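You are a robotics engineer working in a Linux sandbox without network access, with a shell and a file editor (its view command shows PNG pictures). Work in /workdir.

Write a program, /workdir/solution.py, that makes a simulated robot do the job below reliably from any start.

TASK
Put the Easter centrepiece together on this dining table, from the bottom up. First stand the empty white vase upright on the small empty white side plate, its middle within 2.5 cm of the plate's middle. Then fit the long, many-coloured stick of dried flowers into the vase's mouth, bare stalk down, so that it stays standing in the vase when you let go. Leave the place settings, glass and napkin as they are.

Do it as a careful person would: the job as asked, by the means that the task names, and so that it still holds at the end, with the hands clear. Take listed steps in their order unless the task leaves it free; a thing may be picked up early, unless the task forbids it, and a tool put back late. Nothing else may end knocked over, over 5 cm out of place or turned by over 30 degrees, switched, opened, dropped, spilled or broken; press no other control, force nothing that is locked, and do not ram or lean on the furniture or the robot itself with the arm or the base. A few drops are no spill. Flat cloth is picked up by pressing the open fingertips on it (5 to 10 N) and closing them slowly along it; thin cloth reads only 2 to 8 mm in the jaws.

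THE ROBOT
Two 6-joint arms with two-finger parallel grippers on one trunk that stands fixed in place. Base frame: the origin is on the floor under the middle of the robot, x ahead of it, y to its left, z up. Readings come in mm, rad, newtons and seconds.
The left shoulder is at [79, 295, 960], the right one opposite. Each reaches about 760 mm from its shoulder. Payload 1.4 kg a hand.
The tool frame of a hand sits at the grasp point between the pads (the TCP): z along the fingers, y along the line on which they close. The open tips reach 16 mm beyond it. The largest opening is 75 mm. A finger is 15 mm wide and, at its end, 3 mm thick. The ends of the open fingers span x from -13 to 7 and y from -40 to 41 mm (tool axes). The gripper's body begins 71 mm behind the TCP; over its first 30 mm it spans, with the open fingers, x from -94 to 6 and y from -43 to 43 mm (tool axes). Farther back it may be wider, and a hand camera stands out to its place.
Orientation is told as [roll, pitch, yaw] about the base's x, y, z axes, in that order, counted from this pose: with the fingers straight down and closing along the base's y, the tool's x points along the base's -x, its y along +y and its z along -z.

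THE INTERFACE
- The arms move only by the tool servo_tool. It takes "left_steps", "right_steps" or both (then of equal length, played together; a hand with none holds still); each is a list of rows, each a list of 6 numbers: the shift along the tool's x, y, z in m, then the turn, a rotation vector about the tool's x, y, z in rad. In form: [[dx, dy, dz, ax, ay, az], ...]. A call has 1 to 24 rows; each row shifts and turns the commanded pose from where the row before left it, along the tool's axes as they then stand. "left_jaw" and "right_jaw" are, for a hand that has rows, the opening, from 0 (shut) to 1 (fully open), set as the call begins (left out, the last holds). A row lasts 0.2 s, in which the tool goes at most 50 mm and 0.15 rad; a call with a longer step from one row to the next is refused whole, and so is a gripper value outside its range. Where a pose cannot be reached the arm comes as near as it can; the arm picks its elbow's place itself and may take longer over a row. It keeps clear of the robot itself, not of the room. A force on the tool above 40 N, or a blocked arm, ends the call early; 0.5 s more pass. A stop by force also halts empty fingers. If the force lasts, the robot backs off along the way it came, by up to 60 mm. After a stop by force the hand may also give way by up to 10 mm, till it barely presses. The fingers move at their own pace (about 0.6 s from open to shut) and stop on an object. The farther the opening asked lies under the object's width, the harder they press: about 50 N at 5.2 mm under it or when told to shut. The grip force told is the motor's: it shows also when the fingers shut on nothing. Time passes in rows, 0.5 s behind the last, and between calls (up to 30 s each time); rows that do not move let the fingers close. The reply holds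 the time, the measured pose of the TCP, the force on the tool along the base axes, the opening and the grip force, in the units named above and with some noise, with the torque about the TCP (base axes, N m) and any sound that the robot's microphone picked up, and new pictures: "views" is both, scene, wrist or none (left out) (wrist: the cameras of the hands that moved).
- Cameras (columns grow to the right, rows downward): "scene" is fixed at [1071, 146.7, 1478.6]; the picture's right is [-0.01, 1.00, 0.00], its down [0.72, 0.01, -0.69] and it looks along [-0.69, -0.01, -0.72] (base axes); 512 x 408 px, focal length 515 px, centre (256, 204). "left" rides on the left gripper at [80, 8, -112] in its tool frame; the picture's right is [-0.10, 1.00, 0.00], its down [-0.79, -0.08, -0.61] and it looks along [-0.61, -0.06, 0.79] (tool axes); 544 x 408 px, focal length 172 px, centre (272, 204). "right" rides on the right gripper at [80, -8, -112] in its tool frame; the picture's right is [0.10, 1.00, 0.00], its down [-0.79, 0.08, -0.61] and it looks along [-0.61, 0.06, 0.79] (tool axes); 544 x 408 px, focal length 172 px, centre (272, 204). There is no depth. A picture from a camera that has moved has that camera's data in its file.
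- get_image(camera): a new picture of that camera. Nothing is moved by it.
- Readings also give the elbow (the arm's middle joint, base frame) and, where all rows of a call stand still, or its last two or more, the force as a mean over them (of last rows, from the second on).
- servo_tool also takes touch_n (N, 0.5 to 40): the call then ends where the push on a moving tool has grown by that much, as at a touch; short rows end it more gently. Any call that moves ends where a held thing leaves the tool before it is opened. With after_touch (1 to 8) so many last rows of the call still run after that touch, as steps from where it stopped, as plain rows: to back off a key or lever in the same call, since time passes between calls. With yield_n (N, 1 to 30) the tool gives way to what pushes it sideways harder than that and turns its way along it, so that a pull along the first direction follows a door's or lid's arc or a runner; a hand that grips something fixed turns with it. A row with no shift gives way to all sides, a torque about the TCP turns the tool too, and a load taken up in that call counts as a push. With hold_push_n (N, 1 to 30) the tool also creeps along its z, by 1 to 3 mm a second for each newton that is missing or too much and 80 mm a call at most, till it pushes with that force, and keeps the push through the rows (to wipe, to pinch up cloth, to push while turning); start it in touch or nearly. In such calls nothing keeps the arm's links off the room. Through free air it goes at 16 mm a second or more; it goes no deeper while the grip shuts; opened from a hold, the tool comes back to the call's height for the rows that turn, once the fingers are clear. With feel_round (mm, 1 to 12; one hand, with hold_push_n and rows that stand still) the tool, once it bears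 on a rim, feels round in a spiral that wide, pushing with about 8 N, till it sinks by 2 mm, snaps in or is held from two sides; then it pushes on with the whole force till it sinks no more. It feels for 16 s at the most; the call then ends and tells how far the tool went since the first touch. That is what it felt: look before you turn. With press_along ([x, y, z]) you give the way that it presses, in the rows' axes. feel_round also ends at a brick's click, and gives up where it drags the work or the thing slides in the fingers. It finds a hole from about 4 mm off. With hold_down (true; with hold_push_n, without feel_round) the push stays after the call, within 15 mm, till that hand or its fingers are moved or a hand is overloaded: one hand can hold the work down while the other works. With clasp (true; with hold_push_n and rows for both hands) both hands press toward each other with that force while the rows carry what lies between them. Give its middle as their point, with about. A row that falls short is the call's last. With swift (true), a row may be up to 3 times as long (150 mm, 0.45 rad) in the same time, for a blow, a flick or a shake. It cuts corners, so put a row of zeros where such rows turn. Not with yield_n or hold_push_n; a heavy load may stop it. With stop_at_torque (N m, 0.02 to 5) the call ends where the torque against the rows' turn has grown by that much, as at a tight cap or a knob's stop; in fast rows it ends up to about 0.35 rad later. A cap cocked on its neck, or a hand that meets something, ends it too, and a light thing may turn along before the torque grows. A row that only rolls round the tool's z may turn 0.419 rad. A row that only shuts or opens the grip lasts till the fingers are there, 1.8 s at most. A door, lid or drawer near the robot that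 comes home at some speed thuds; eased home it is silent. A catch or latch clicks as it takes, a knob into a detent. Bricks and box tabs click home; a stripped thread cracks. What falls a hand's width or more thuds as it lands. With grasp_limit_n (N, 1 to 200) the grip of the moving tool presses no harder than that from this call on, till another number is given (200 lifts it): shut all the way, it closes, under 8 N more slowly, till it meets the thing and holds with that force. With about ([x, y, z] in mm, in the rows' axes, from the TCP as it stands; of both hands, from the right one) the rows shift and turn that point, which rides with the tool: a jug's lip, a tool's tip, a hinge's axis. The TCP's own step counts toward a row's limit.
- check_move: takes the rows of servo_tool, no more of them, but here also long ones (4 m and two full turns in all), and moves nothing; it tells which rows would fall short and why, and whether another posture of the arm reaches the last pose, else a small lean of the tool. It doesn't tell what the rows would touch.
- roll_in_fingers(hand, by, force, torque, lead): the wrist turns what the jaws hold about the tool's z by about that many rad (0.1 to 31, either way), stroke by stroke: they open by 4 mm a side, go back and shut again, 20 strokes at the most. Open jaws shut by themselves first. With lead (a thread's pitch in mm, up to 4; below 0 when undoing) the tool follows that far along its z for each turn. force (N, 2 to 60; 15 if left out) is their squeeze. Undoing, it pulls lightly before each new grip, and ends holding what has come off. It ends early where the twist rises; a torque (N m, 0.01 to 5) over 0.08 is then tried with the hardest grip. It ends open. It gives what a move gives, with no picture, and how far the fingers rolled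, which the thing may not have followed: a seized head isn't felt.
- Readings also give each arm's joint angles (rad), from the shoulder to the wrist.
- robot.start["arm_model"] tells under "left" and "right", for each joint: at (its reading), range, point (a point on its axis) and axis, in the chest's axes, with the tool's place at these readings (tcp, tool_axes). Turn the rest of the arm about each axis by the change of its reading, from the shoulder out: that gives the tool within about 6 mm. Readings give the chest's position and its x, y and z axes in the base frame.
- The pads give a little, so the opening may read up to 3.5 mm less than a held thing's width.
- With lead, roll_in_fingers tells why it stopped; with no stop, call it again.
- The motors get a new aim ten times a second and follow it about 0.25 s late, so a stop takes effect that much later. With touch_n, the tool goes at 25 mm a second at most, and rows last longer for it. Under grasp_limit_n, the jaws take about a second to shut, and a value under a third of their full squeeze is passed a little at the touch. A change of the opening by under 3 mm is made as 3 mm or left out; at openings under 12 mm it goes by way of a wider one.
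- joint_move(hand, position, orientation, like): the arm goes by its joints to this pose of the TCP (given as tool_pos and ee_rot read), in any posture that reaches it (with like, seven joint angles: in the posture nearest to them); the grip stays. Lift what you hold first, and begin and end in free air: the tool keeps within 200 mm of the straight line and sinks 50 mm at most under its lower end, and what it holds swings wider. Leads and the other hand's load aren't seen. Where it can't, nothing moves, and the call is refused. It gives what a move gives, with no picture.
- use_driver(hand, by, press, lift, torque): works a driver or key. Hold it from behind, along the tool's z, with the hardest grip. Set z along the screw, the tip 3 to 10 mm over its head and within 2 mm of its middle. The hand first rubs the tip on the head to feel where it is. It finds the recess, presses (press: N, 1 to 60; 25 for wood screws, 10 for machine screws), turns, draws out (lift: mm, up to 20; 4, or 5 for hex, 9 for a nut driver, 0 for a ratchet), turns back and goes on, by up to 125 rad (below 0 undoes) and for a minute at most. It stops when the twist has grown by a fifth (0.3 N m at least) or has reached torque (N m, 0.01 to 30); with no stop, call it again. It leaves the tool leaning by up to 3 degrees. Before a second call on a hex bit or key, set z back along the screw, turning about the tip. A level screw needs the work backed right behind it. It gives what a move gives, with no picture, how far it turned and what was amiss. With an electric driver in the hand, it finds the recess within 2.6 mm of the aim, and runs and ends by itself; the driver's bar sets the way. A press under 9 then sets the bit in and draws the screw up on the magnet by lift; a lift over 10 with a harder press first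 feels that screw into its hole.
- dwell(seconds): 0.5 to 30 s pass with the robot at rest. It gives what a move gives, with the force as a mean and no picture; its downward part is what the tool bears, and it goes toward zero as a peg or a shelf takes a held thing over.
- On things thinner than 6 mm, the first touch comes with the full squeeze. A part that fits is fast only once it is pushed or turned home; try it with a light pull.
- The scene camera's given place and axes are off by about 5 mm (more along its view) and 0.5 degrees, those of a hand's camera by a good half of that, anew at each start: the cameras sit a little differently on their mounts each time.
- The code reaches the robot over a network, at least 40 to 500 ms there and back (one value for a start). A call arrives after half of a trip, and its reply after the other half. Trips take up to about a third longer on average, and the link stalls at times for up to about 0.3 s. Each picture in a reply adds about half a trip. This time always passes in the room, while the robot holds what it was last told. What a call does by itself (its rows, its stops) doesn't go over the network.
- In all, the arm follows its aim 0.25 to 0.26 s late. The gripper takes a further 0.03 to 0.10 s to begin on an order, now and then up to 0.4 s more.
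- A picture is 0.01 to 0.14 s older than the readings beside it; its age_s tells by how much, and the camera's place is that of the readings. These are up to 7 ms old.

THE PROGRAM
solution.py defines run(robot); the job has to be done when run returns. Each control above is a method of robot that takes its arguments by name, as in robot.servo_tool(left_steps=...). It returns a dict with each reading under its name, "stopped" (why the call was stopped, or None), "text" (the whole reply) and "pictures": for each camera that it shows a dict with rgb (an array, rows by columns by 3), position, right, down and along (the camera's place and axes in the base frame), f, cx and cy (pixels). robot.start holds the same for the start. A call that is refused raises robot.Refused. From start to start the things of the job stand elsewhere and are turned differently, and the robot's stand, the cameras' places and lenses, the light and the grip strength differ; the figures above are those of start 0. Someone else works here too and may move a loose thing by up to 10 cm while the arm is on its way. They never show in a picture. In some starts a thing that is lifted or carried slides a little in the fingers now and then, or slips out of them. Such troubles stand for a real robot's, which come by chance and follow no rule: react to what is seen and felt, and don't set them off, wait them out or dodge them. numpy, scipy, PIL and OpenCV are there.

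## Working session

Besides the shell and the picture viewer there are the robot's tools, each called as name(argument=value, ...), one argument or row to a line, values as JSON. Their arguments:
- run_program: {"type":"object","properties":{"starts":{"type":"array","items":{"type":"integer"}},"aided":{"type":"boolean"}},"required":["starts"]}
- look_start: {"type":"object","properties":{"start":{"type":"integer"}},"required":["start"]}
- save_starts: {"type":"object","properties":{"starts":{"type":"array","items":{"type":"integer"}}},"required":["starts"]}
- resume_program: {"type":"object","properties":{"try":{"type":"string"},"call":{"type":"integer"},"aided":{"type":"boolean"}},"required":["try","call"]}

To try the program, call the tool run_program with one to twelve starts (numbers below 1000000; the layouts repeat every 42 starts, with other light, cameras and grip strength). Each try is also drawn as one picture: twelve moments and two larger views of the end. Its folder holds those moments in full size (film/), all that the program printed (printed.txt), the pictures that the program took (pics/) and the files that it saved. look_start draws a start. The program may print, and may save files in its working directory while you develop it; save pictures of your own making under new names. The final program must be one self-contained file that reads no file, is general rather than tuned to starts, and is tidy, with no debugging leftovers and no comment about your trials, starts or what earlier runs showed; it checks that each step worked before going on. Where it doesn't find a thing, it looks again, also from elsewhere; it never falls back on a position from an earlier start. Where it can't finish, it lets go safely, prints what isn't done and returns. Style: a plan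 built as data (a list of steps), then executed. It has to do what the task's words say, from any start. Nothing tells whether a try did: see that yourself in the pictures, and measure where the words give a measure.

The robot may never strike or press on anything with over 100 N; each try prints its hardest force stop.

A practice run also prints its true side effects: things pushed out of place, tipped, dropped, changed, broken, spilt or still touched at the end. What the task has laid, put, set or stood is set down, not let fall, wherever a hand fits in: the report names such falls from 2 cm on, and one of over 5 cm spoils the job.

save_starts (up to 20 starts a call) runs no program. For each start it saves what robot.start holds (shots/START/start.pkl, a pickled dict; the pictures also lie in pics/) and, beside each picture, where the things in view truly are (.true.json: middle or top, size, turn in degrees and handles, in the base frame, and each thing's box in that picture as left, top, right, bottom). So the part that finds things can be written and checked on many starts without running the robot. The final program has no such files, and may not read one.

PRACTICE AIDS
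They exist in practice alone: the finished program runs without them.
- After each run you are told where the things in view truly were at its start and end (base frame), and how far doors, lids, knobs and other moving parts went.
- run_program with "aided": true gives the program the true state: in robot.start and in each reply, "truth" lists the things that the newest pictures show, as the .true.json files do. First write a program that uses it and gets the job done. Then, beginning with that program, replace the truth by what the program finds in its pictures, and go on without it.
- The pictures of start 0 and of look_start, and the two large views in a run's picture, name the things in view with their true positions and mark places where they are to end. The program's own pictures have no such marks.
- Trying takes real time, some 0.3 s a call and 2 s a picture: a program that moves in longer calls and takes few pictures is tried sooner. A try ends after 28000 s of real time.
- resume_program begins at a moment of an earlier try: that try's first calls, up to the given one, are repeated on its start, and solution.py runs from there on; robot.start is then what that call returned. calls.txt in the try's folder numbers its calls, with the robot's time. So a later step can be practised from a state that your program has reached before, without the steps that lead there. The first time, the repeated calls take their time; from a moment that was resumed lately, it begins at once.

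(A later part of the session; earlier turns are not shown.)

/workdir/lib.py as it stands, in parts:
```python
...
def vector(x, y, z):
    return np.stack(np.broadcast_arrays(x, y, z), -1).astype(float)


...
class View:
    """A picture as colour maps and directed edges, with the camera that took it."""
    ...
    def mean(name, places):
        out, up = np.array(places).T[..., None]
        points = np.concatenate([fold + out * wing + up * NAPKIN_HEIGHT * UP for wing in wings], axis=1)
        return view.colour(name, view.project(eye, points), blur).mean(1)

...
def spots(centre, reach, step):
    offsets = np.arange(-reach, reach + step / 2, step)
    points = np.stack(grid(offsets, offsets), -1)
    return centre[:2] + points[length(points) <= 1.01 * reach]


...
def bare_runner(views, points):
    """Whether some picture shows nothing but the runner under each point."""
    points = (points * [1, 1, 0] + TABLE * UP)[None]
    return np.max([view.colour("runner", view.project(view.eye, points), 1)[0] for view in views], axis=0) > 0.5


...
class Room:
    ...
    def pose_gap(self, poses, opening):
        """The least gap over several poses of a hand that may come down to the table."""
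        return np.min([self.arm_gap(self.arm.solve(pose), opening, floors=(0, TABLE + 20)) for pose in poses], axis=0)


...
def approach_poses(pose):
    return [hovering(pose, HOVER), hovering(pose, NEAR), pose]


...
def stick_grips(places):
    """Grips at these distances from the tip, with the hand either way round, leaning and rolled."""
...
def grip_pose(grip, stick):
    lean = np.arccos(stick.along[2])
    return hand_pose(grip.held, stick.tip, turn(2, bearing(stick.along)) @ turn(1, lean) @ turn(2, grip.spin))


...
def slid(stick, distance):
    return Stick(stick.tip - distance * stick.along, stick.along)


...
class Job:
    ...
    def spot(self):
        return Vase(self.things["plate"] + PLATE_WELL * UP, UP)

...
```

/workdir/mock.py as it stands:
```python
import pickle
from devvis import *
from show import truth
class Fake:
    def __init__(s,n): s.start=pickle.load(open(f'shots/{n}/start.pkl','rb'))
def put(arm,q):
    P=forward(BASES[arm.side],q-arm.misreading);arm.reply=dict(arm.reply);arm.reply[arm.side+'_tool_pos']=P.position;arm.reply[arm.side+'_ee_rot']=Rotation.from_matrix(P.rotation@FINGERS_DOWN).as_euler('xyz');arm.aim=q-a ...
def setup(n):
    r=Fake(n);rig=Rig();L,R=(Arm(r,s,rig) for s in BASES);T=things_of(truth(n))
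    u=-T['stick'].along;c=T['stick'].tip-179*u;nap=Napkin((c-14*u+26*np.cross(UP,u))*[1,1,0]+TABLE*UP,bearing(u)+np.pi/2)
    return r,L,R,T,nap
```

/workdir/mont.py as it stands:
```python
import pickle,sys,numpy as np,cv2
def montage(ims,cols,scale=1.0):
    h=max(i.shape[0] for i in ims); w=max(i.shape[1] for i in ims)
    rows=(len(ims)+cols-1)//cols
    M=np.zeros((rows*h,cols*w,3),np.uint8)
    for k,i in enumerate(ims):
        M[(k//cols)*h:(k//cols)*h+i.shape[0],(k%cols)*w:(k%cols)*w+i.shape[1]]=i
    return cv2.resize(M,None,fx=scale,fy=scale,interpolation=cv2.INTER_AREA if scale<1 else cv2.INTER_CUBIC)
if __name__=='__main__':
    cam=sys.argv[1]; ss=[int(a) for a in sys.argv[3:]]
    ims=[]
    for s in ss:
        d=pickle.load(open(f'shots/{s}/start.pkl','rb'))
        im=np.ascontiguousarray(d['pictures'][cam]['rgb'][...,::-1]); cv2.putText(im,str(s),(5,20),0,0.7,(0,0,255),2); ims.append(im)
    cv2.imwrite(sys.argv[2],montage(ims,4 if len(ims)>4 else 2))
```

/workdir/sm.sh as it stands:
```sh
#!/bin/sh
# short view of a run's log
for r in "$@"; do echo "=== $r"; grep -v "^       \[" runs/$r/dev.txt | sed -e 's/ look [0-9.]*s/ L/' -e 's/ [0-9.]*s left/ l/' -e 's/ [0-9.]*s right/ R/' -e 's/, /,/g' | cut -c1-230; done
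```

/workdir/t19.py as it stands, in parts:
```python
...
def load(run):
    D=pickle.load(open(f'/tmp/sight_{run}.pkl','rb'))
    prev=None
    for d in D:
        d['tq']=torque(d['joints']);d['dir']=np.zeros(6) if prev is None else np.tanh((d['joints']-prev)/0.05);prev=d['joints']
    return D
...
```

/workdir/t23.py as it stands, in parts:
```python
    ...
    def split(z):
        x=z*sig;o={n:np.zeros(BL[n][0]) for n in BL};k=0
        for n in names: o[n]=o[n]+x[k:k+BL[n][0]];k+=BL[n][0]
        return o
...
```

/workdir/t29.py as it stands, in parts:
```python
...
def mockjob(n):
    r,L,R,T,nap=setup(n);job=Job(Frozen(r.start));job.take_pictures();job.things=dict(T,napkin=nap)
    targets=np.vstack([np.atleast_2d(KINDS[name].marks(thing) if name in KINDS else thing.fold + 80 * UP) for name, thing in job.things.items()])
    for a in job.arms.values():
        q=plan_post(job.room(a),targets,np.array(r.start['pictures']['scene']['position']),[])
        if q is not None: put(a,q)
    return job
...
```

View /workdir/runs/017_start3/film.png

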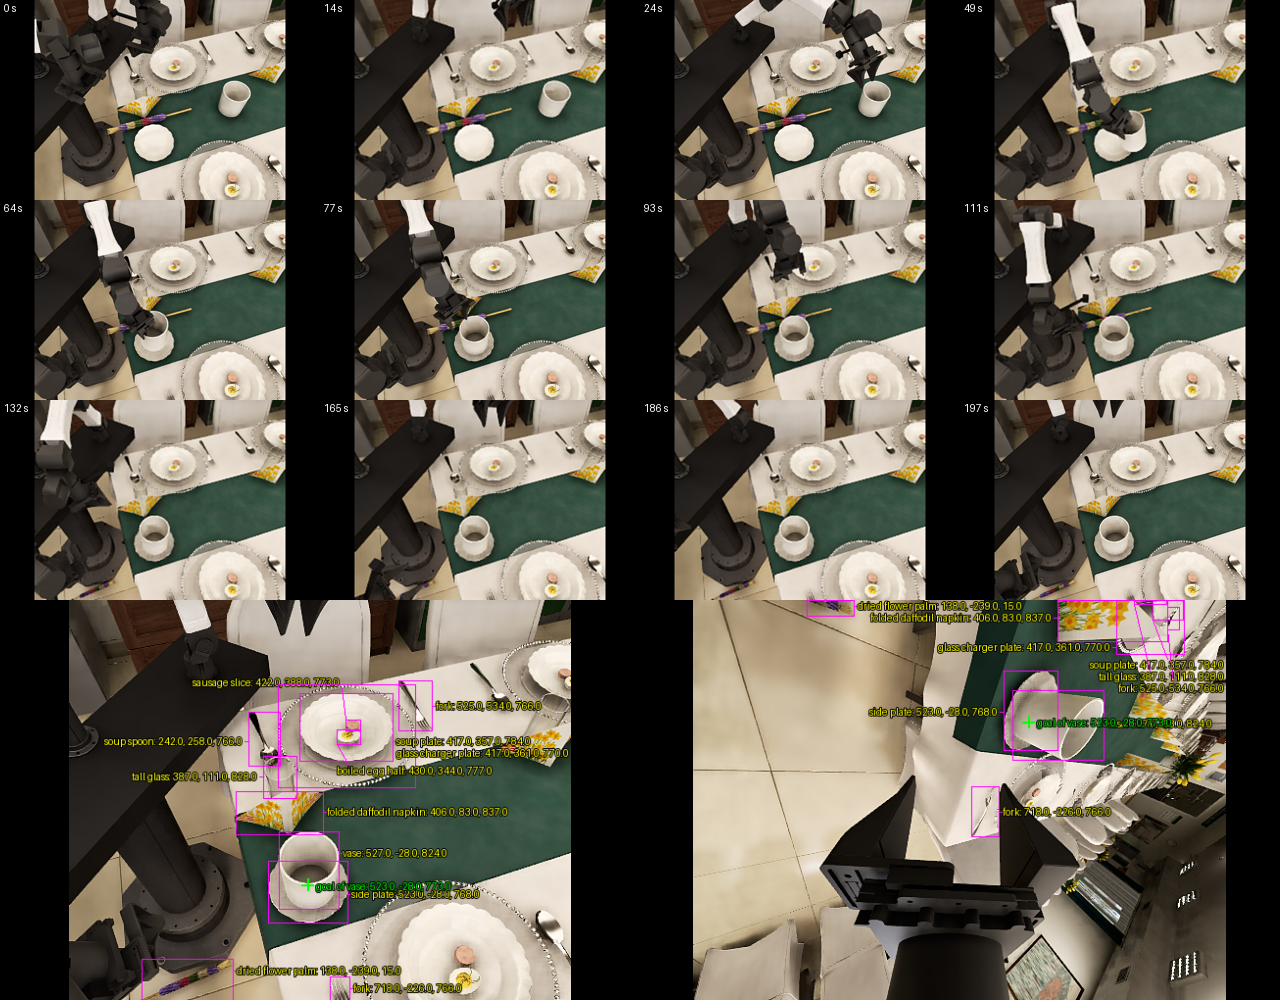

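```bash
cd /workdir && cat > t33.py <<'EOF'
import pickle,sys,numpy as np
run,a,b=sys.argv[1],int(sys.argv[2]),int(sys.argv[3])
for n,k,r in pickle.load(open(f'runs/{run}/log.pkl','rb')):
    if a<=n<=b:
        s='left' if 'left_steps' in k else 'right'
        rows=np.array(k[s+'_steps']);t=[x for x in r.get('truth',[]) if 'palm' in x['name']]
        print(n,r['clock'],s[0],len(rows),np.round(rows[:,:3].sum(0)*1000).astype(int),'jaw %.0f'%(75*k.get(s+'_jaw',-1)),k.get('grasp_limit_n',''),r[s+'_tool_pos'],r[s+'_width'],r[s+'_finger_force'],r[s+'_contact_force'],(r['stopped'] or '')[:50],t and (t[0]['centre'],t[0]['yaw'],t[0]['foot_top_z']),[l for l in r['text'].split('\n') if 'sound' in l or 'hear' in l or 'thud' in l])
EOF
python3 t33.py 017_start3 39 61; ./sm.sh 017_start6 | cut -c1-190
```

```text
39 102.5 l 1 [0 0 0] jaw -75  [377.7, -33.6, 827.2] 51.5 0.0 [-0.2, 0.0, 1.6]  ([464.0, 47.0, 775.0], -135.0, [760.0, 791.0]) []
40 105.8 l 2 [0 0 8] jaw 52  [381.0, -32.0, 819.4] 51.5 0.1 [-0.8, 0.3, 1.4]  ([464.0, 47.0, 775.0], -135.0, [760.0, 791.0]) []
41 107.6 l 5 [-7 -3 32] jaw 52  [385.3, -29.9, 788.8] 51.5 0.0 [0.3, -2.0, 1.5]  ([464.0, 47.0, 775.0], -135.0, [760.0, 791.0]) []
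42 110.8 l 6 [0 0 0] jaw 0 3 [384.9, -28.5, 785.0] 26.7 4.6 [-0.6, 2.4, 1.4]  ([461.0, 51.0, 776.0], -135.0, [760.0, 791.0]) []
43 111.6 l 1 [0 0 0] jaw 0  [384.9, -28.5, 785.0] 26.7 4.3 [-1.4, 2.5, -0.1]  ([461.0, 51.0, 776.0], -135.0, [760.0, 791.0]) []
44 113.5 l 6 [0 0 0] jaw 32 200 [384.5, -28.2, 784.9] 31.7 0.0 [-0.7, 1.8, 1.3]  ([461.0, 51.0, 776.0], -135.0, [760.0, 791.0]) []
45 114.3 l 1 [0 0 0] jaw 32  [384.5, -28.2, 784.9] 31.7 0.3 [-0.9, 0.7, 2.2]  ([461.0, 51.0, 776.0], -135.0, [760.0, 791.0]) []
46 116.4 l 6 [0 0 0] jaw 0 3 [384.6, -28.3, 785.0] 28.2 2.4 [-1.5, 0.7, 0.8]  ([461.0, 52.0, 776.0], -134.0, [760.0, 791.0]) []
47 117.2 l 1 [0 0 0] jaw 0  [384.6, -28.3, 785.0] 28.1 2.2 [-1.2, 1.3, 1.6]  ([461.0, 52.0, 776.0], -134.0, [760.0, 791.0]) []
48 119.3 l 6 [0 0 0] jaw 34 200 [384.5, -28.4, 785.0] 34.1 0.1 [-0.8, 1.6, 1.9]  ([460.0, 52.0, 776.0], -134.0, [760.0, 791.0]) []
49 120.1 l 1 [0 0 0] jaw 34  [384.5, -28.4, 785.0] 34.1 0.0 [-0.5, 0.4, 1.2]  ([460.0, 52.0, 776.0], -134.0, [760.0, 791.0]) []
50 122.6 l 6 [0 0 0] jaw 0 3 [384.6, -28.5, 785.0] 24.8 2.3 [-0.3, 0.6, 1.7]  ([460.0, 52.0, 775.0], -134.0, [760.0, 791.0]) []
51 124.0 l 1 [0 0 0] jaw 0  [385.0, -28.3, 785.0] 24.4 5.9 [-1.0, 1.1, 1.2]  ([460.0, 52.0, 775.0], -134.0, [760.0, 791.0]) []
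52 124.8 l 1 [0 0 0] jaw 0  [385.0, -28.3, 785.0] 24.3 6.3 [-0.8, 0.6, 1.3]  ([460.0, 52.0, 775.0], -134.0, [760.0, 791.0]) []
53 127.2 l 9 [ 10   9 -53] jaw 0  [377.8, -29.6, 825.1] 24.3 6.2 [4.0, -5.4, -3.6]  ([453.0, 52.0, 815.0], -134.0, [799.0, 830.0]) []
54 130.3 l 8 [  26    8 -112] jaw 0  [362.1, -35.7, 941.6] 7.0 0.0 [-0.1, 1.7, -0.5] stopped in row 8 (left hand): the held thing left  ([138.0, -239.0, 15.0], 51.0, [0.0, 31.0]) ['heard: thud, thud, thud']
55 132.2 l 6 [0 0 0] jaw 0 3 [362.3, -35.5, 941.7] 0.0 1.8 [0.0, 0.0, 0.2]  ([138.0, -239.0, 15.0], 51.0, [0.0, 31.0]) []
56 133.0 l 1 [0 0 0] jaw 0  [362.3, -35.5, 941.7] 0.0 1.5 [0.1, -1.2, -0.4]  ([138.0, -239.0, 15.0], 51.0, [0.0, 31.0]) []
57 133.9 l 1 [ 2  1 -7] jaw 0  [361.1, -35.0, 943.9] 0.0 1.9 [-3.2, 7.1, -3.0]  ([138.0, -239.0, 15.0], 51.0, [0.0, 31.0]) []
58 136.1 l 6 [0 0 0] jaw 52 200 [361.4, -35.0, 944.1] 51.8 0.0 [1.3, -1.4, -0.9]  ([138.0, -239.0, 15.0], 51.0, [0.0, 31.0]) []
59 137.0 l 1 [0 0 0] jaw 52  [361.4, -35.0, 944.1] 51.8 0.1 [1.2, -1.3, -0.5]  ([138.0, -239.0, 15.0], 51.0, [0.0, 31.0]) []
60 138.2 l 3 [  6   2 -33] jaw 52  [355.0, -37.6, 980.1] 51.8 0.0 [-1.9, 4.1, -2.4]  ([138.0, -239.0, 15.0], 51.0, [0.0, 31.0]) []
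61 139.1 l 1 [  2   1 -11] jaw 52  [353.4, -37.7, 995.1] 51.8 0.0 [-0.7, 2.5, -0.5]  ([138.0, -239.0, 15.0], 51.0, [0.0, 31.0]) []
=== 017_start6
#1 t=1 L plate 0.87 [360,-46,768] err [10,-6,0] | stick 0.73 [369,47,776] err [7,-8,0] | vase 0.75 [731,12,820] err [5,-6,0] 
#4 t=14 L plate 0.86 [351,-46,768] err [1,-6,0] | stick 0.29 [362,48,776] err [0,-7,0] | vase 0.88 [724,13,820] err [-2,-5,0] 
#4 t=14 survey [349,76] 93 0.49 [0.31] [346.0,117.0,837.0] [[490,293,951],[321,-288,941]]
#6 t=23 L plate 0.93 [349,-47,768] err [-1,-7,0] | stick 0.62 [360,49,776] err [-2,-6,0] | vase 0.89 [722,12,820] err [-4,-6,0] 
#8 t=28 L plate 0.92 [348,-46,768] err [-2,-6,0] | stick 0.65 [361,50,776] err [-1,-5,0] | vase 0.87 [722,12,820] err [-4,-6,0] 
#12 t=34 approach l tcp [412,48,788] miss [0,0,3] q [-0.73,0.69,1.71,0.58,0.35,0.67] w 45.9 g 0.0 F [-1.9,-0.5,8.5]
       hold [-117,0,53] [0.94,0.0,-0.34] tilt 22
#14 t=38 close_on l tcp [414,44,787] miss [2,-5,2] q [-0.73,0.69,1.71,0.56,0.35,0.67] w 27.3 g 3.4 F [-3.0,1.0,4.9]
#19 t=46 release l tcp [522,55,789] miss [0,7,3] q [-0.57,1.01,1.12,0.82,0.34,0.51] w 52.2 g 0.0 F [-3.9,3.2,2.9]
#22 t=49 L plate 0.93 [349,-46,768] err [-1,-6,0] | stick 0.70 [454,48,776] err [5,-3,0] | vase 0.88 [723,12,820] err [-3,-6,0] 
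#24 t=57 L plate 0.91 [349,-47,768] err [-1,-7,0] | stick 0.77 [447,44,776] err [-2,-7,0] | vase 0.88 [723,12,820] err [-3,-6,0] 
#24 t=57 survey [349,76] 93 0.49 [0.31] [346.0,117.0,837.0] [[433,315,948],[320,-289,941]]
#26 t=65 L plate 0.92 [349,-48,768] err [-1,-8,0] | stick 0.71 [447,44,776] err [-2,-7,0] | vase 0.79 [644,-41,820] err [-2,-6,0] 
   SETBACK the vase is no longer where it was
#29 t=70 back_out l tcp [630,6,1039] miss [1,1,-5] q [-0.44,0.78,0.77,0.59,-0.24,-0.12] w 51.9 g 0.1 F [-4.2,0.9,-4.6]
#30 t=71 L plate 0.91 [349,-48,768] err [-1,-8,0] | stick 0.77 [447,44,776] err [-2,-7,0] | vase 0.89 [644,-41,820] err [-2,-6,0] 
#32 t=80 L plate 0.92 [350,-48,768] err [0,-8,0] | stick 0.77 [446,43,776] err [-3,-8,0] | vase 0.92 [643,-42,820] err [-3,-7,0] 
#32 t=80 survey [349,76] 93 0.49 [0.31] [346.0,117.0,837.0] [[494,288,947],[321,-291,941]]
#34 t=88 L plate 0.91 [350,-48,768] err [0,-8,0] | stick 0.77 [445,45,776] err [-4,-6,0] | vase 0.92 [644,-42,820] err [-2,-7,0] 
#36 t=92 L plate 0.91 [350,-48,768] err [0,-8,0] | stick 0.70 [446,44,776] err [-3,-7,0] | vase 0.91 [644,-42,820] err [-2,-7,0] 
#38 t=96 approach l tcp [457,40,789] miss [1,0,0] q [-0.8,0.79,1.49,0.69,0.6,0.64] w 45.9 g 0.1 F [-2.2,1.7,1.4]
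       hold [-139,0,97] [0.87,0.0,-0.5] tilt 35
#40 t=100 close_on l tcp [456,41,787] miss [0,2,-2] q [-0.8,0.79,1.5,0.68,0.6,0.63] w 24.0 g 3.9 F [-1.1,0.8,0.2]
#45 t=106 release l tcp [502,39,787] miss [1,0,-2] q [-0.73,0.9,1.28,0.74,0.58,0.55] w 51.9 g 0.2 F [-1.0,-0.4,1.2]
#48 t=110 L plate 0.91 [350,-49,768] err [0,-9,0] | stick 0.75 [486,41,776] err [-2,-6,0] | vase 0.90 [644,-42,820] err [-2,-7,0] 
#50 t=118 L plate 0.91 [350,-48,768] err [0,-8,0] | stick 0.77 [486,39,776] err [-2,-8,0] | vase 0.90 [644,-42,820] err [-2,-7,0] 
#50 t=118 survey [349,76] 93 0.49 [0.31] [346.0,117.0,837.0] [[483,277,951],[321,-291,941]]
#52 t=126 L plate 0.84 [349,-48,768] err [-1,-8,0] | stick 0.77 [486,38,776] err [-2,-9,0] | vase 0.89 [644,-41,820] err [-2,-6,0] 
#54 t=130 L plate 0.84 [350,-47,768] err [0,-7,0] | stick 0.77 [486,39,776] err [-2,-8,0] | vase 0.75 [644,-42,820] err [-2,-7,0] 
#56 t=135 approach R tcp [668,-87,857] miss [0,-1,0] q [0.36,1.14,0.71,0.51,-0.05,-0.04] w 51.9 g 0.0 F [-8.6,-2.5,-0.1]
       hold [76,49,62] [-0.71,0.0,-0.71] tilt 45
#58 t=138 close_on R tcp [668,-82,859] miss [0,4,2] q [0.36,1.14,0.7,0.5,-0.02,-0.05] w 9.6 g 59.6 F [-6.2,-1.9,0.6]
   SETBACK stopped in row 7 (right hand): the held thing left the tool; the commanded pose is now the measured one
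#67 t=151 back_out R tcp [634,-96,1005] miss [-1,1,-9] q [0.36,0.93,0.54,0.85,-0.05,-0.04] w 51.6 g 0.1 F [-8.2,-3.2,-4.4]
#68 t=152 L plate 0.84 [350,-48,768] err [0,-8,0] | stick 0.78 [486,39,776] err [-2,-8,0] | vase 0.88 [647,-48,820] err [-3,-6,0] 
#70 t=161 L plate 0.84 [349,-48,768] err [-1,-8,0] | stick 0.78 [486,40,776] err [-2,-7,0] | vase 0.88 [648,-48,820] err [-2,-6,0] 
#70 t=161 survey [349,76] 93 0.49 [0.31] [346.0,117.0,837.0] [[483,277,950],[490,-263,1027]]
#72 t=168 L plate 0.84 [349,-48,768] err [-1,-8,0] | stick 0.78 [486,39,776] err [-2,-8,0] | vase 0.84 [647,-49,820] err [-3,-7,0] 
#74 t=172 L plate 0.84 [349,-48,768] err [-1,-8,0] | stick 0.77 [486,39,776] err [-2,-8,0] | vase 0.66 [648,-49,820] err [-2,-7,0] 
#76 t=177 approach R tcp [664,-96,858] miss [-1,1,1] q [0.36,1.11,0.77,0.48,-0.15,-0.15] w 51.6 g 0.0 F [-9.1,-3.1,0.3]
       hold [76,49,62] [-0.71,0.0,-0.71] tilt 45
#78 t=180 close_on R tcp [665,-90,860] miss [0,7,3] q [0.37,1.11,0.77,0.48,-0.13,-0.15] w 9.3 g 59.8 F [-2.5,-1.4,1.6]
#81 t=184 L plate 0.84 [349,-47,768] err [-1,-7,0] | stick 0.78 [486,39,776] err [-2,-8,0] 
       HELD [0.75 0.52 0.59] [ 0.05 -0.05 -0.  ] [-3. -4.  8. -0. -2. -3.] depth 20 w 8.1 tilt 3 [641,-56,842] err [-2,-5,-1] 3 [779.0,906.0]
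#81 t=184 lift_vase R tcp [648,-99,884] miss [-5,1,-10] q [0.37,1.03,0.79,0.58,-0.14,-0.15] w 8.1 g 59.9 F [8.9,3.9,-3.9]
#84 t=192 L plate 0.61 [349,-48,768] err [-1,-8,0] | stick 0.78 [486,39,776] err [-2,-8,0] 
       HELD [0.48 0.55 0.3 ] [ 0.01 -0.01 -0.  ] [ 0.  1.  0. -0. -1. -2.] depth 20 w 8.1 tilt 0 [345,-50,858] err [-2,-7,-2] 1 [799.0,921.0]
#84 t=192 carry_vase R tcp [376,-84,899] miss [-1,0,-1] q [0.57,0.09,2.18,0.15,0.14,0.1] w 8.1 g 59.8 F [1.0,1.4,-3.6]
#89 t=202 release R tcp [382,-82,862] miss [1,0,1] q [0.56,0.19,2.24,-0.01,0.14,0.1] w 51.6 g 0.0 F [0.7,0.4,0.1]
#92 t=205 L plate 0.64 [349,-47,768] err [-1,-7,0] | stick 0.77 [486,39,776] err [-2,-8,0] | vase 0.69 [352,-48,824] err [-2,-8,0] tilt 0/0 
#95 t=215 L plate 0.60 [348,-48,768] err [-2,-8,0] | stick 0.77 [486,40,776] err [-2,-7,0] | vase 0.77 [353,-47,824] err [-1,-7,0] tilt 0/0 
#95 t=215 survey [349,76] 93 0.49 [0.31] [346.0,117.0,837.0] [[497,274,949],[322,-291,927]]
#97 t=222 L plate 0.66 [348,-48,768] err [-2,-8,0] | stick 0.69 [484,38,776] err [-4,-9,0] | vase 0.77 [351,-49,825] err [-3,-9,1] tilt 1/0 
#99 t=227 L plate 0.64 [349,-48,768] err [-1,-8,0] | stick 0.71 [484,39,776] err [-4,-8,0] | vase 0.72 [353,-47,824] err [-1,-7,0] tilt 0/0 
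#103 t=233 approach l tcp [433,42,778] miss [-2,2,-4] q [-0.68,0.65,1.72,0.49,0.21,0.61] w 51.9 g 0.1 F [-4.4,4.1,1.3]
       hold [-212,0,83] [0.94,0.0,-0.34] tilt 20
#105 t=237 close_on l tcp [436,41,779] miss [1,1,-2] q [-0.68,0.65,1.72,0.49,0.21,0.61] w 27.6 g 3.3 F [-1.6,1.9,1.6]
#109 t=242 close_on l tcp [436,40,779] miss [1,0,-2] q [-0.68,0.66,1.71,0.49,0.21,0.61] w 26.7 g 5.2 F [-3.2,2.4,1.3]
   SETBACK stopped in row 8 (left hand): the held thing left the tool; the commanded pose is now the measured one
#118 t=256 back_out l tcp [403,42,1028] miss [0,1,-3] q [-0.73,0.44,1.02,1.41,0.23,0.67] w 52.5 g 0.2 F [-5.1,6.3,-4.8]
#119 t=257 L plate 0.69 [348,-48,768] err [-2,-8,0] | stick 0.43 [473,69,776] err [0,-7,2] | vase 0.78 [353,-47,825] err [-1,-7,1] tilt 1/0 
#121 t=266 L plate 0.67 [349,-47,768] err [-1,-7,0] | stick 0.43 [474,68,776] err [1,-8,2] | vase 0.80 [353,-46,824] err [-1,-6,0] tilt 1/0 
#121 t=266 survey [349,76] 93 0.49 [0.31] [347.0,142.0,837.0] [[447,298,951],[322,-291,926]]
#123 t=273 L plate 0.71 [350,-47,768] err [0,-7,0] | stick 0.53 [472,69,776] err [-1,-7,2] | vase 0.48 [353,-47,826] err [-1,-7,2] tilt 2/0 
#125 t=277 L plate 0.51 [351,-47,768] err [1,-7,0] | stick 0.55 [473,70,776] err [0,-6,2] | vase 0.51 [353,-47,825] err [-1,-7,1] tilt 1/0 
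#128 t=283 approach R tcp [449,67,789] miss [-1,0,0] q [0.71,0.92,1.31,0.42,-0.0,-0.81] w 51.6 g 0.0 F [-5.7,-3.6,2.1]
       hold [-184,0,83] [0.94,0.0,-0.34] tilt 28
#130 t=287 close_on R tcp [453,71,788] miss [3,5,-1] q [0.71,0.93,1.3,0.4,-0.0,-0.82] w 24.3 g 3.2 F [2.6,1.4,1.7]
#134 t=293 close_on R tcp [452,70,787] miss [2,3,-2] q [0.71,0.93,1.31,0.4,0.0,-0.81] w 24.9 g 1.9 F [-3.1,-2.4,0.8]
#138 t=298 close_on R tcp [452,69,787] miss [2,3,-2] q [0.71,0.93,1.31,0.41,-0.0,-0.81] w 24.6 g 2.5 F [-2.3,-0.8,1.0]
#142 t=304 close_on R tcp [451,69,787] miss [1,3,-2] q [0.71,0.93,1.31,0.41,-0.0,-0.81] w 24.9 g 1.9 F [-0.8,-0.6,1.6]
#146 t=309 close_on R tcp [452,69,787] miss [2,3,-2] q [0.71,0.93,1.31,0.41,-0.0,-0.81] w 22.5 g 6.1 F [-4.4,-3.1,0.3]
#149 t=314 L plate 0.64 [350,-46,768] err [0,-6,0] | vase 0.55 [356,-46,825] err [2,-6,1] tilt 1/0 
       HELD [0.37 0.22 0.14] [-0.01  0.02 -0.03] [ 0.  0. -1.  0. -2.  2.] s 201 w 22.5 tilt 89 [444,45,923] err [-1,-9,1] 135 [896.0,948.0]
#149 t=314 lift_stick R tcp [423,41,936] miss [-5,-4,-8] q [0.71,0.64,1.2,0.84,-0.0,-0.81] w 22.5 g 6.4 F [0.4,0.1,-1.1]
#152 t=326 L plate 0.72 [350,-46,768] err [0,-6,0] | vase 0.65 [352,-47,825] err [-2,-7,1] tilt 2/0 
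       HELD [0.23 0.35 0.1 ] [ 0.   -0.07  0.01] [-2. -1.  1.  2. -4.  0.] s 203 w 22.5 tilt 17 [345,-15,1088] err [2,-7,1] 106 [910.0,1264.0]
#152 t=326 raise_stick_over_vase R tcp [348,-20,1115] miss [-5,0,-6] q [0.39,0.31,1.37,1.32,0.97,-1.79] w 22.5 g 6.0 F [4.0,1.1,1.4]
#155 t=334 L plate 0.71 [350,-46,768] err [0,-6,0] | vase 0.63 [353,-47,825] err [-1,-7,1] tilt 1/0 
       HELD [0.19 0.35 0.13] [ 0.    0.02 -0.  ] [-1. -0. -1. -1. -8.  2.] s 204 w 22.5 tilt 18 [339,-13,1000] err [0,-9,0] 107 [824.0,1177.0]
#158 t=341 release R tcp [339,1,953] miss [-3,0,-7] q [0.5,0.36,1.83,0.74,0.75,-1.91] w 75.0 g 0.1 F [-0.6,-1.0,0.4]
#160 t=344 L plate 0.70 [352,-47,768] err [2,-7,0] | stick 0.56 [342,2,917] err [3,-6,-11] | vase 0.60 [354,-47,825] err [0,-7,1] tilt 1/0 
#163 t=353 L plate 0.70 [350,-47,768] err [0,-7,0] | stick 0.49 [334,1,924] err [-5,-7,-4] | vase 0.54 [353,-48,825] err [-1,-8,1] tilt 1/0 
#163 t=353 survey [349,76] 93 0.49 [0.31] [347.0,142.0,837.0] [[409,317,957],[392,-291,1031]]
```

```bash
cd /workdir && cat > t34.py <<'EOF'
from t29 import *
for n in map(int,sys.argv[1:]):
    job=mockjob(n);st=job.things['stick'];nap=job.things['napkin'];side=np.cross(UP,st.along)
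    rel=lambda p:(round((p-st.tip)@st.along),round((p-st.tip)@side))
    print(n,'napkin',rel(nap.fold),'plate',rel(job.things['plate']),'vase',rel(job.things['vase'].foot))
    for vase in (job.things['vase'],job.spot()):
      for D in (0,100,150,200,250):
        o=[]
        for a in job.arms.values():
            room=job.room(a,stick=None,vase=vase);o.append('|'+a.side[0])
            for s in (124,140,160,196,226,257,289):
                g,aw=stick_grips([s]);gap=room.pose_gap(approach_poses(grip_pose(g,slid(st,D))),DRAG_OPENING);o.append('%3.0f'%gap.max())
        print('  placed' if vase is not job.things['vase'] else '  before','%3d'%D,*o)
EOF
python3 t34.py 0 2 3 30 6; python3 - <<'EOF'
import cv2,numpy as np
a=[cv2.imread(f'/workdir/shots/{n}/pics/'+[f for f in __import__('os').listdir(f'/workdir/shots/{n}/pics') if 'scene' in f and f.endswith('png')][0]) for n in (0,6,30)]
cv2.imwrite('/workdir/v/c.png',np.hstack(a))
EOF
```

```text
0 napkin (193, -26) plate (190, 95) vase (-176, 37)
  before   0 |l  20  11  -2 -10   4  12  31 |r  11   1  -8 -10  -5  13  36
  before 100 |l  51  42  39  28  19  -0 -10 |r -21  -2  32  24  10  -7 -10
  before 150 |l  49  45  47  38  38  24  11 |r -21 -21 -21  22  31  20   1
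  before 200 |l   9  24  36  42  52  39  30 |r -21 -21 -21 -21 -21  31  30
  before 250 |l -30 -14   4  29  49  50  43 |r -21 -21 -21 -21 -21 -21 -12
  placed   0 |l  20  11  -2 -10   4  12  22 |r   7  -4  -8 -15 -16 -13   9
  placed 100 |l  52  42  39  23  19  -0 -10 |r -21  -6  12  14   6  -7 -15
  placed 150 |l  55  55  51  38  38  24  11 |r -21 -21 -21  10  17  16  -3
  placed 200 |l  54  54  54  55  52  39  26 |r -21 -21 -21 -21 -21  12  15
  placed 250 |l  53  53  54  54  55  51  43 |r -21 -21 -21 -21 -21 -21 -12
2 napkin (193, -26) plate (190, 95) vase (-152, 40)
  before   0 |l  20  11  -2 -10   4  17  37 |r   8  -2  -9 -10  -5  13  36
  before 100 |l  37  35  38  28  19  -0 -10 |r -21 -21 -21  23   6  -8 -10
  before 150 |l  27  41  34  35  30  23  11 |r -21 -21 -21 -21 -21  17  -1
  before 200 |l -11   3  21  39  39  37  30 |r -21 -21 -21 -21 -21 -21  -6
  before 250 |l -21 -22 -22   8  29  35  35 |r -21 -21 -21 -21 -21 -21 -21
  placed   0 |l  20  11  -2 -10   4  17  26 |r  -5 -11 -15 -15 -16 -13   9
  placed 100 |l  47  38  38  23  19  -0 -10 |r -21 -21 -21  14  -7 -12 -17
  placed 150 |l  54  52  51  38  30  23  11 |r -21 -21 -21 -21 -21   8 -10
  placed 200 |l  53  53  54  48  45  38  23 |r -21 -21 -21 -21 -21 -21  -6
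  placed 250 |l  49  49  53  53  54  51  38 |r -21 -21 -21 -21 -21 -21 -21
3 napkin (193, -26) plate (190, 95) vase (-163, 36)
  before   0 |l  20  11  -2 -10   4  17  24 |r   8  -2  -9 -10  -5  13  36
  before 100 |l  44  35  35  20  19  -0 -10 |r -21 -21 -21  10   6  -8 -10
  before 150 |l  34  33  37  35  28  20  11 |r -21 -21 -21 -21 -21  17  -1
  before 200 |l  -3  11  30  32  42  35  20 |r -21 -21 -21 -21 -21 -21  -5
  before 250 |l -21 -21 -16  17  32  39  35 |r -21 -21 -21 -21 -21 -21 -21
  placed   0 |l  20  11  -2 -10   4  17  24 |r  -5 -11 -15 -15 -16 -13   9
  placed 100 |l  44  35  35  20  19  -0 -10 |r -21 -21 -21  10  -7 -12 -17
  placed 150 |l  50  45  48  35  28  20  11 |r -21 -21 -21 -21 -21   8 -10
  placed 200 |l  49  49  50  48  42  35  20 |r -21 -21 -21 -21 -21 -21  -5
  placed 250 |l  46  48  49  50  50  48  35 |r -21 -21 -21 -21 -21 -21 -21
30 napkin (193, -26) plate (191, 95) vase (-172, 46)
  before   0 |l   5  11  -2 -10   4  17  23 |r   8  -1 -10 -10  -5  13  35
  before 100 |l  19  26  12  16   4  -0 -10 |r -21 -21 -21  -4   6  -9 -10
  before 150 |l  36  28  28  24   1  13  11 |r -21 -21 -21 -21 -21   8  -0
  before 200 |l  10  24  33  36  18  14  20 |r -21 -21 -21 -21 -21 -21  -6
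  before 250 |l -21 -12   4  30  35  30  25 |r -21 -21 -21 -21 -21 -21 -21
  placed   0 |l   5  11  -2 -10   4  17  23 |r  -5 -11 -15 -15 -16 -13   9
  placed 100 |l  19  26  12  16   4  -0 -10 |r -21 -21 -21  -4  -7 -12 -17
  placed 150 |l  36  28  28  24   1  13  11 |r -21 -21 -21 -21 -21   8 -10
  placed 200 |l  46  46  49  36  18  14  20 |r -21 -21 -21 -21 -21 -21  -6
  placed 250 |l -21  21  46  43  35  30  25 |r -21 -21 -21 -21 -21 -21 -21
6 napkin (193, -26) plate (191, 95) vase (-185, 37)
  before   0 |l  13   5  -2 -10  -6  10   2 |r  13   2  -8 -10  -6  12   2
  before 100 |l  36  31  38  29  11  -0 -10 |r  49  43  49  32  11  -7 -10
  before 150 |l  49  42  43  31  38  24   5 |r  46  46  49  45  45  24   3
  before 200 |l  17  32  44  42  35  33  30 |r -21  26  46  48  49  50  34
  before 250 |l -21 -13   5  38  49  44  31 |r -21 -21 -21  36  46  49  43
  placed   0 |l  13   5  -2 -14 -11  10   0 |r  13   2  -8 -11  -7  12   0
  placed 100 |l  25  26  16  16  11  -0 -13 |r  18  12  12  15  11  -7 -14
  placed 150 |l  45  38  33  24  17  16   5 |r  33  24  20  10  17  16   3
  placed 200 |l  49  49  49  42  23  16  20 |r -21  26  30  21  17  12  15
  placed 250 |l -21  27  46  49  44  35  26 |r -21 -21 -21  39  32  16  12
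```

View /workdir/v/c.png

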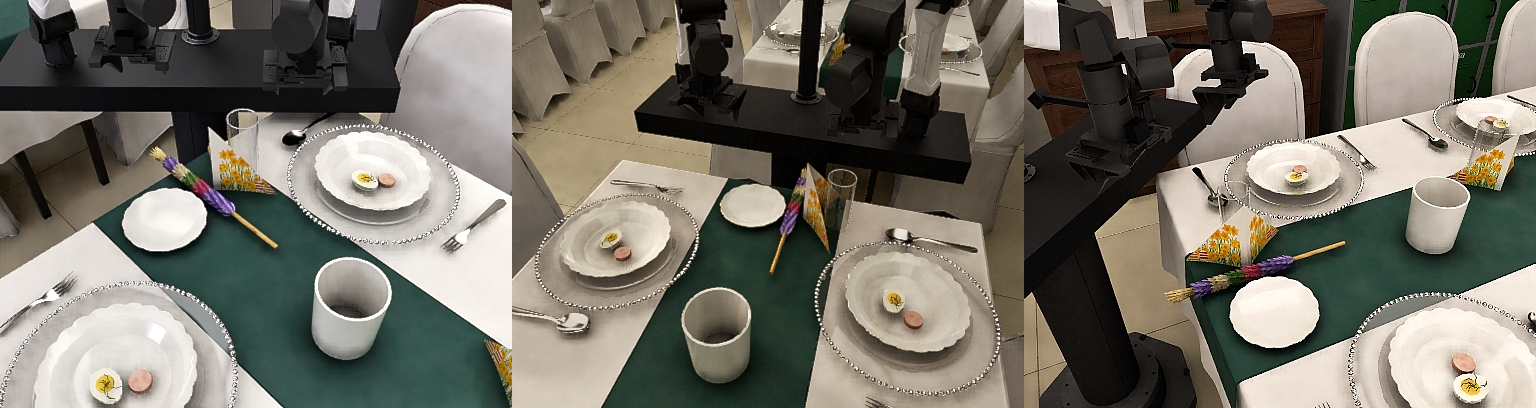

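```bash
cd /workdir && cat > t35.py <<'EOF'
from lk import *
o=[]
for n in range(60):
    r,L,R,T,nap=setup(n);v=View('scene',r.start['pictures']['scene']);st=T['stick'];side=np.cross(UP,st.along)
    P=vector(*spots(T['plate'],450,20).T,TABLE);m=bare_runner([v],P);c=P[m].mean(0)-(st.tip+205*st.along)
    o.append(f'{n}:{-c@st.along:.0f},{c@side:.0f}({m.sum()})')
print(*o)
EOF
python3 t35.py
```

```text
0:204,35(249) 1:229,56(234) 2:207,53(245) 3:212,47(252) 4:184,46(268) 5:216,53(235) 6:243,45(226) 7:181,38(264) 8:214,28(226) 9:227,28(205) 10:206,59(255) 11:200,54(248) 12:214,51(246) 13:183,51(248) 14:189,53(247) 15:220,48(206) 16:205,52(277) 17:231,49(222) 18:203,51(245) 19:185,60(245) 20:217,55(245) 21:212,47(227) 22:190,64(225) 23:215,42(225) 24:207,63(242) 25:202,55(241) 26:183,50(275) 27:213,38(215) 28:201,57(238) 29:227,56(222) 30:202,47(263) 31:219,54(220) 32:230,55(239) 33:228,43(215) 34:213,47(254) 35:213,36(242) 36:216,54(233) 37:195,40(274) 38:223,51(249) 39:164,61(262) 40:200,54(243) 41:191,48(255) 42:192,45(280) 43:215,53(239) 44:193,46(267) 45:194,43(280) 46:233,50(241) 47:185,37(254) 48:240,38(237) 49:183,44(262) 50:188,59(247) 51:218,63(235) 52:186,47(266) 53:229,46(241) 54:201,49(223) 55:208,50(236) 56:208,51(238) 57:219,48(234) 58:216,51(247) 59:188,58(253)
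```

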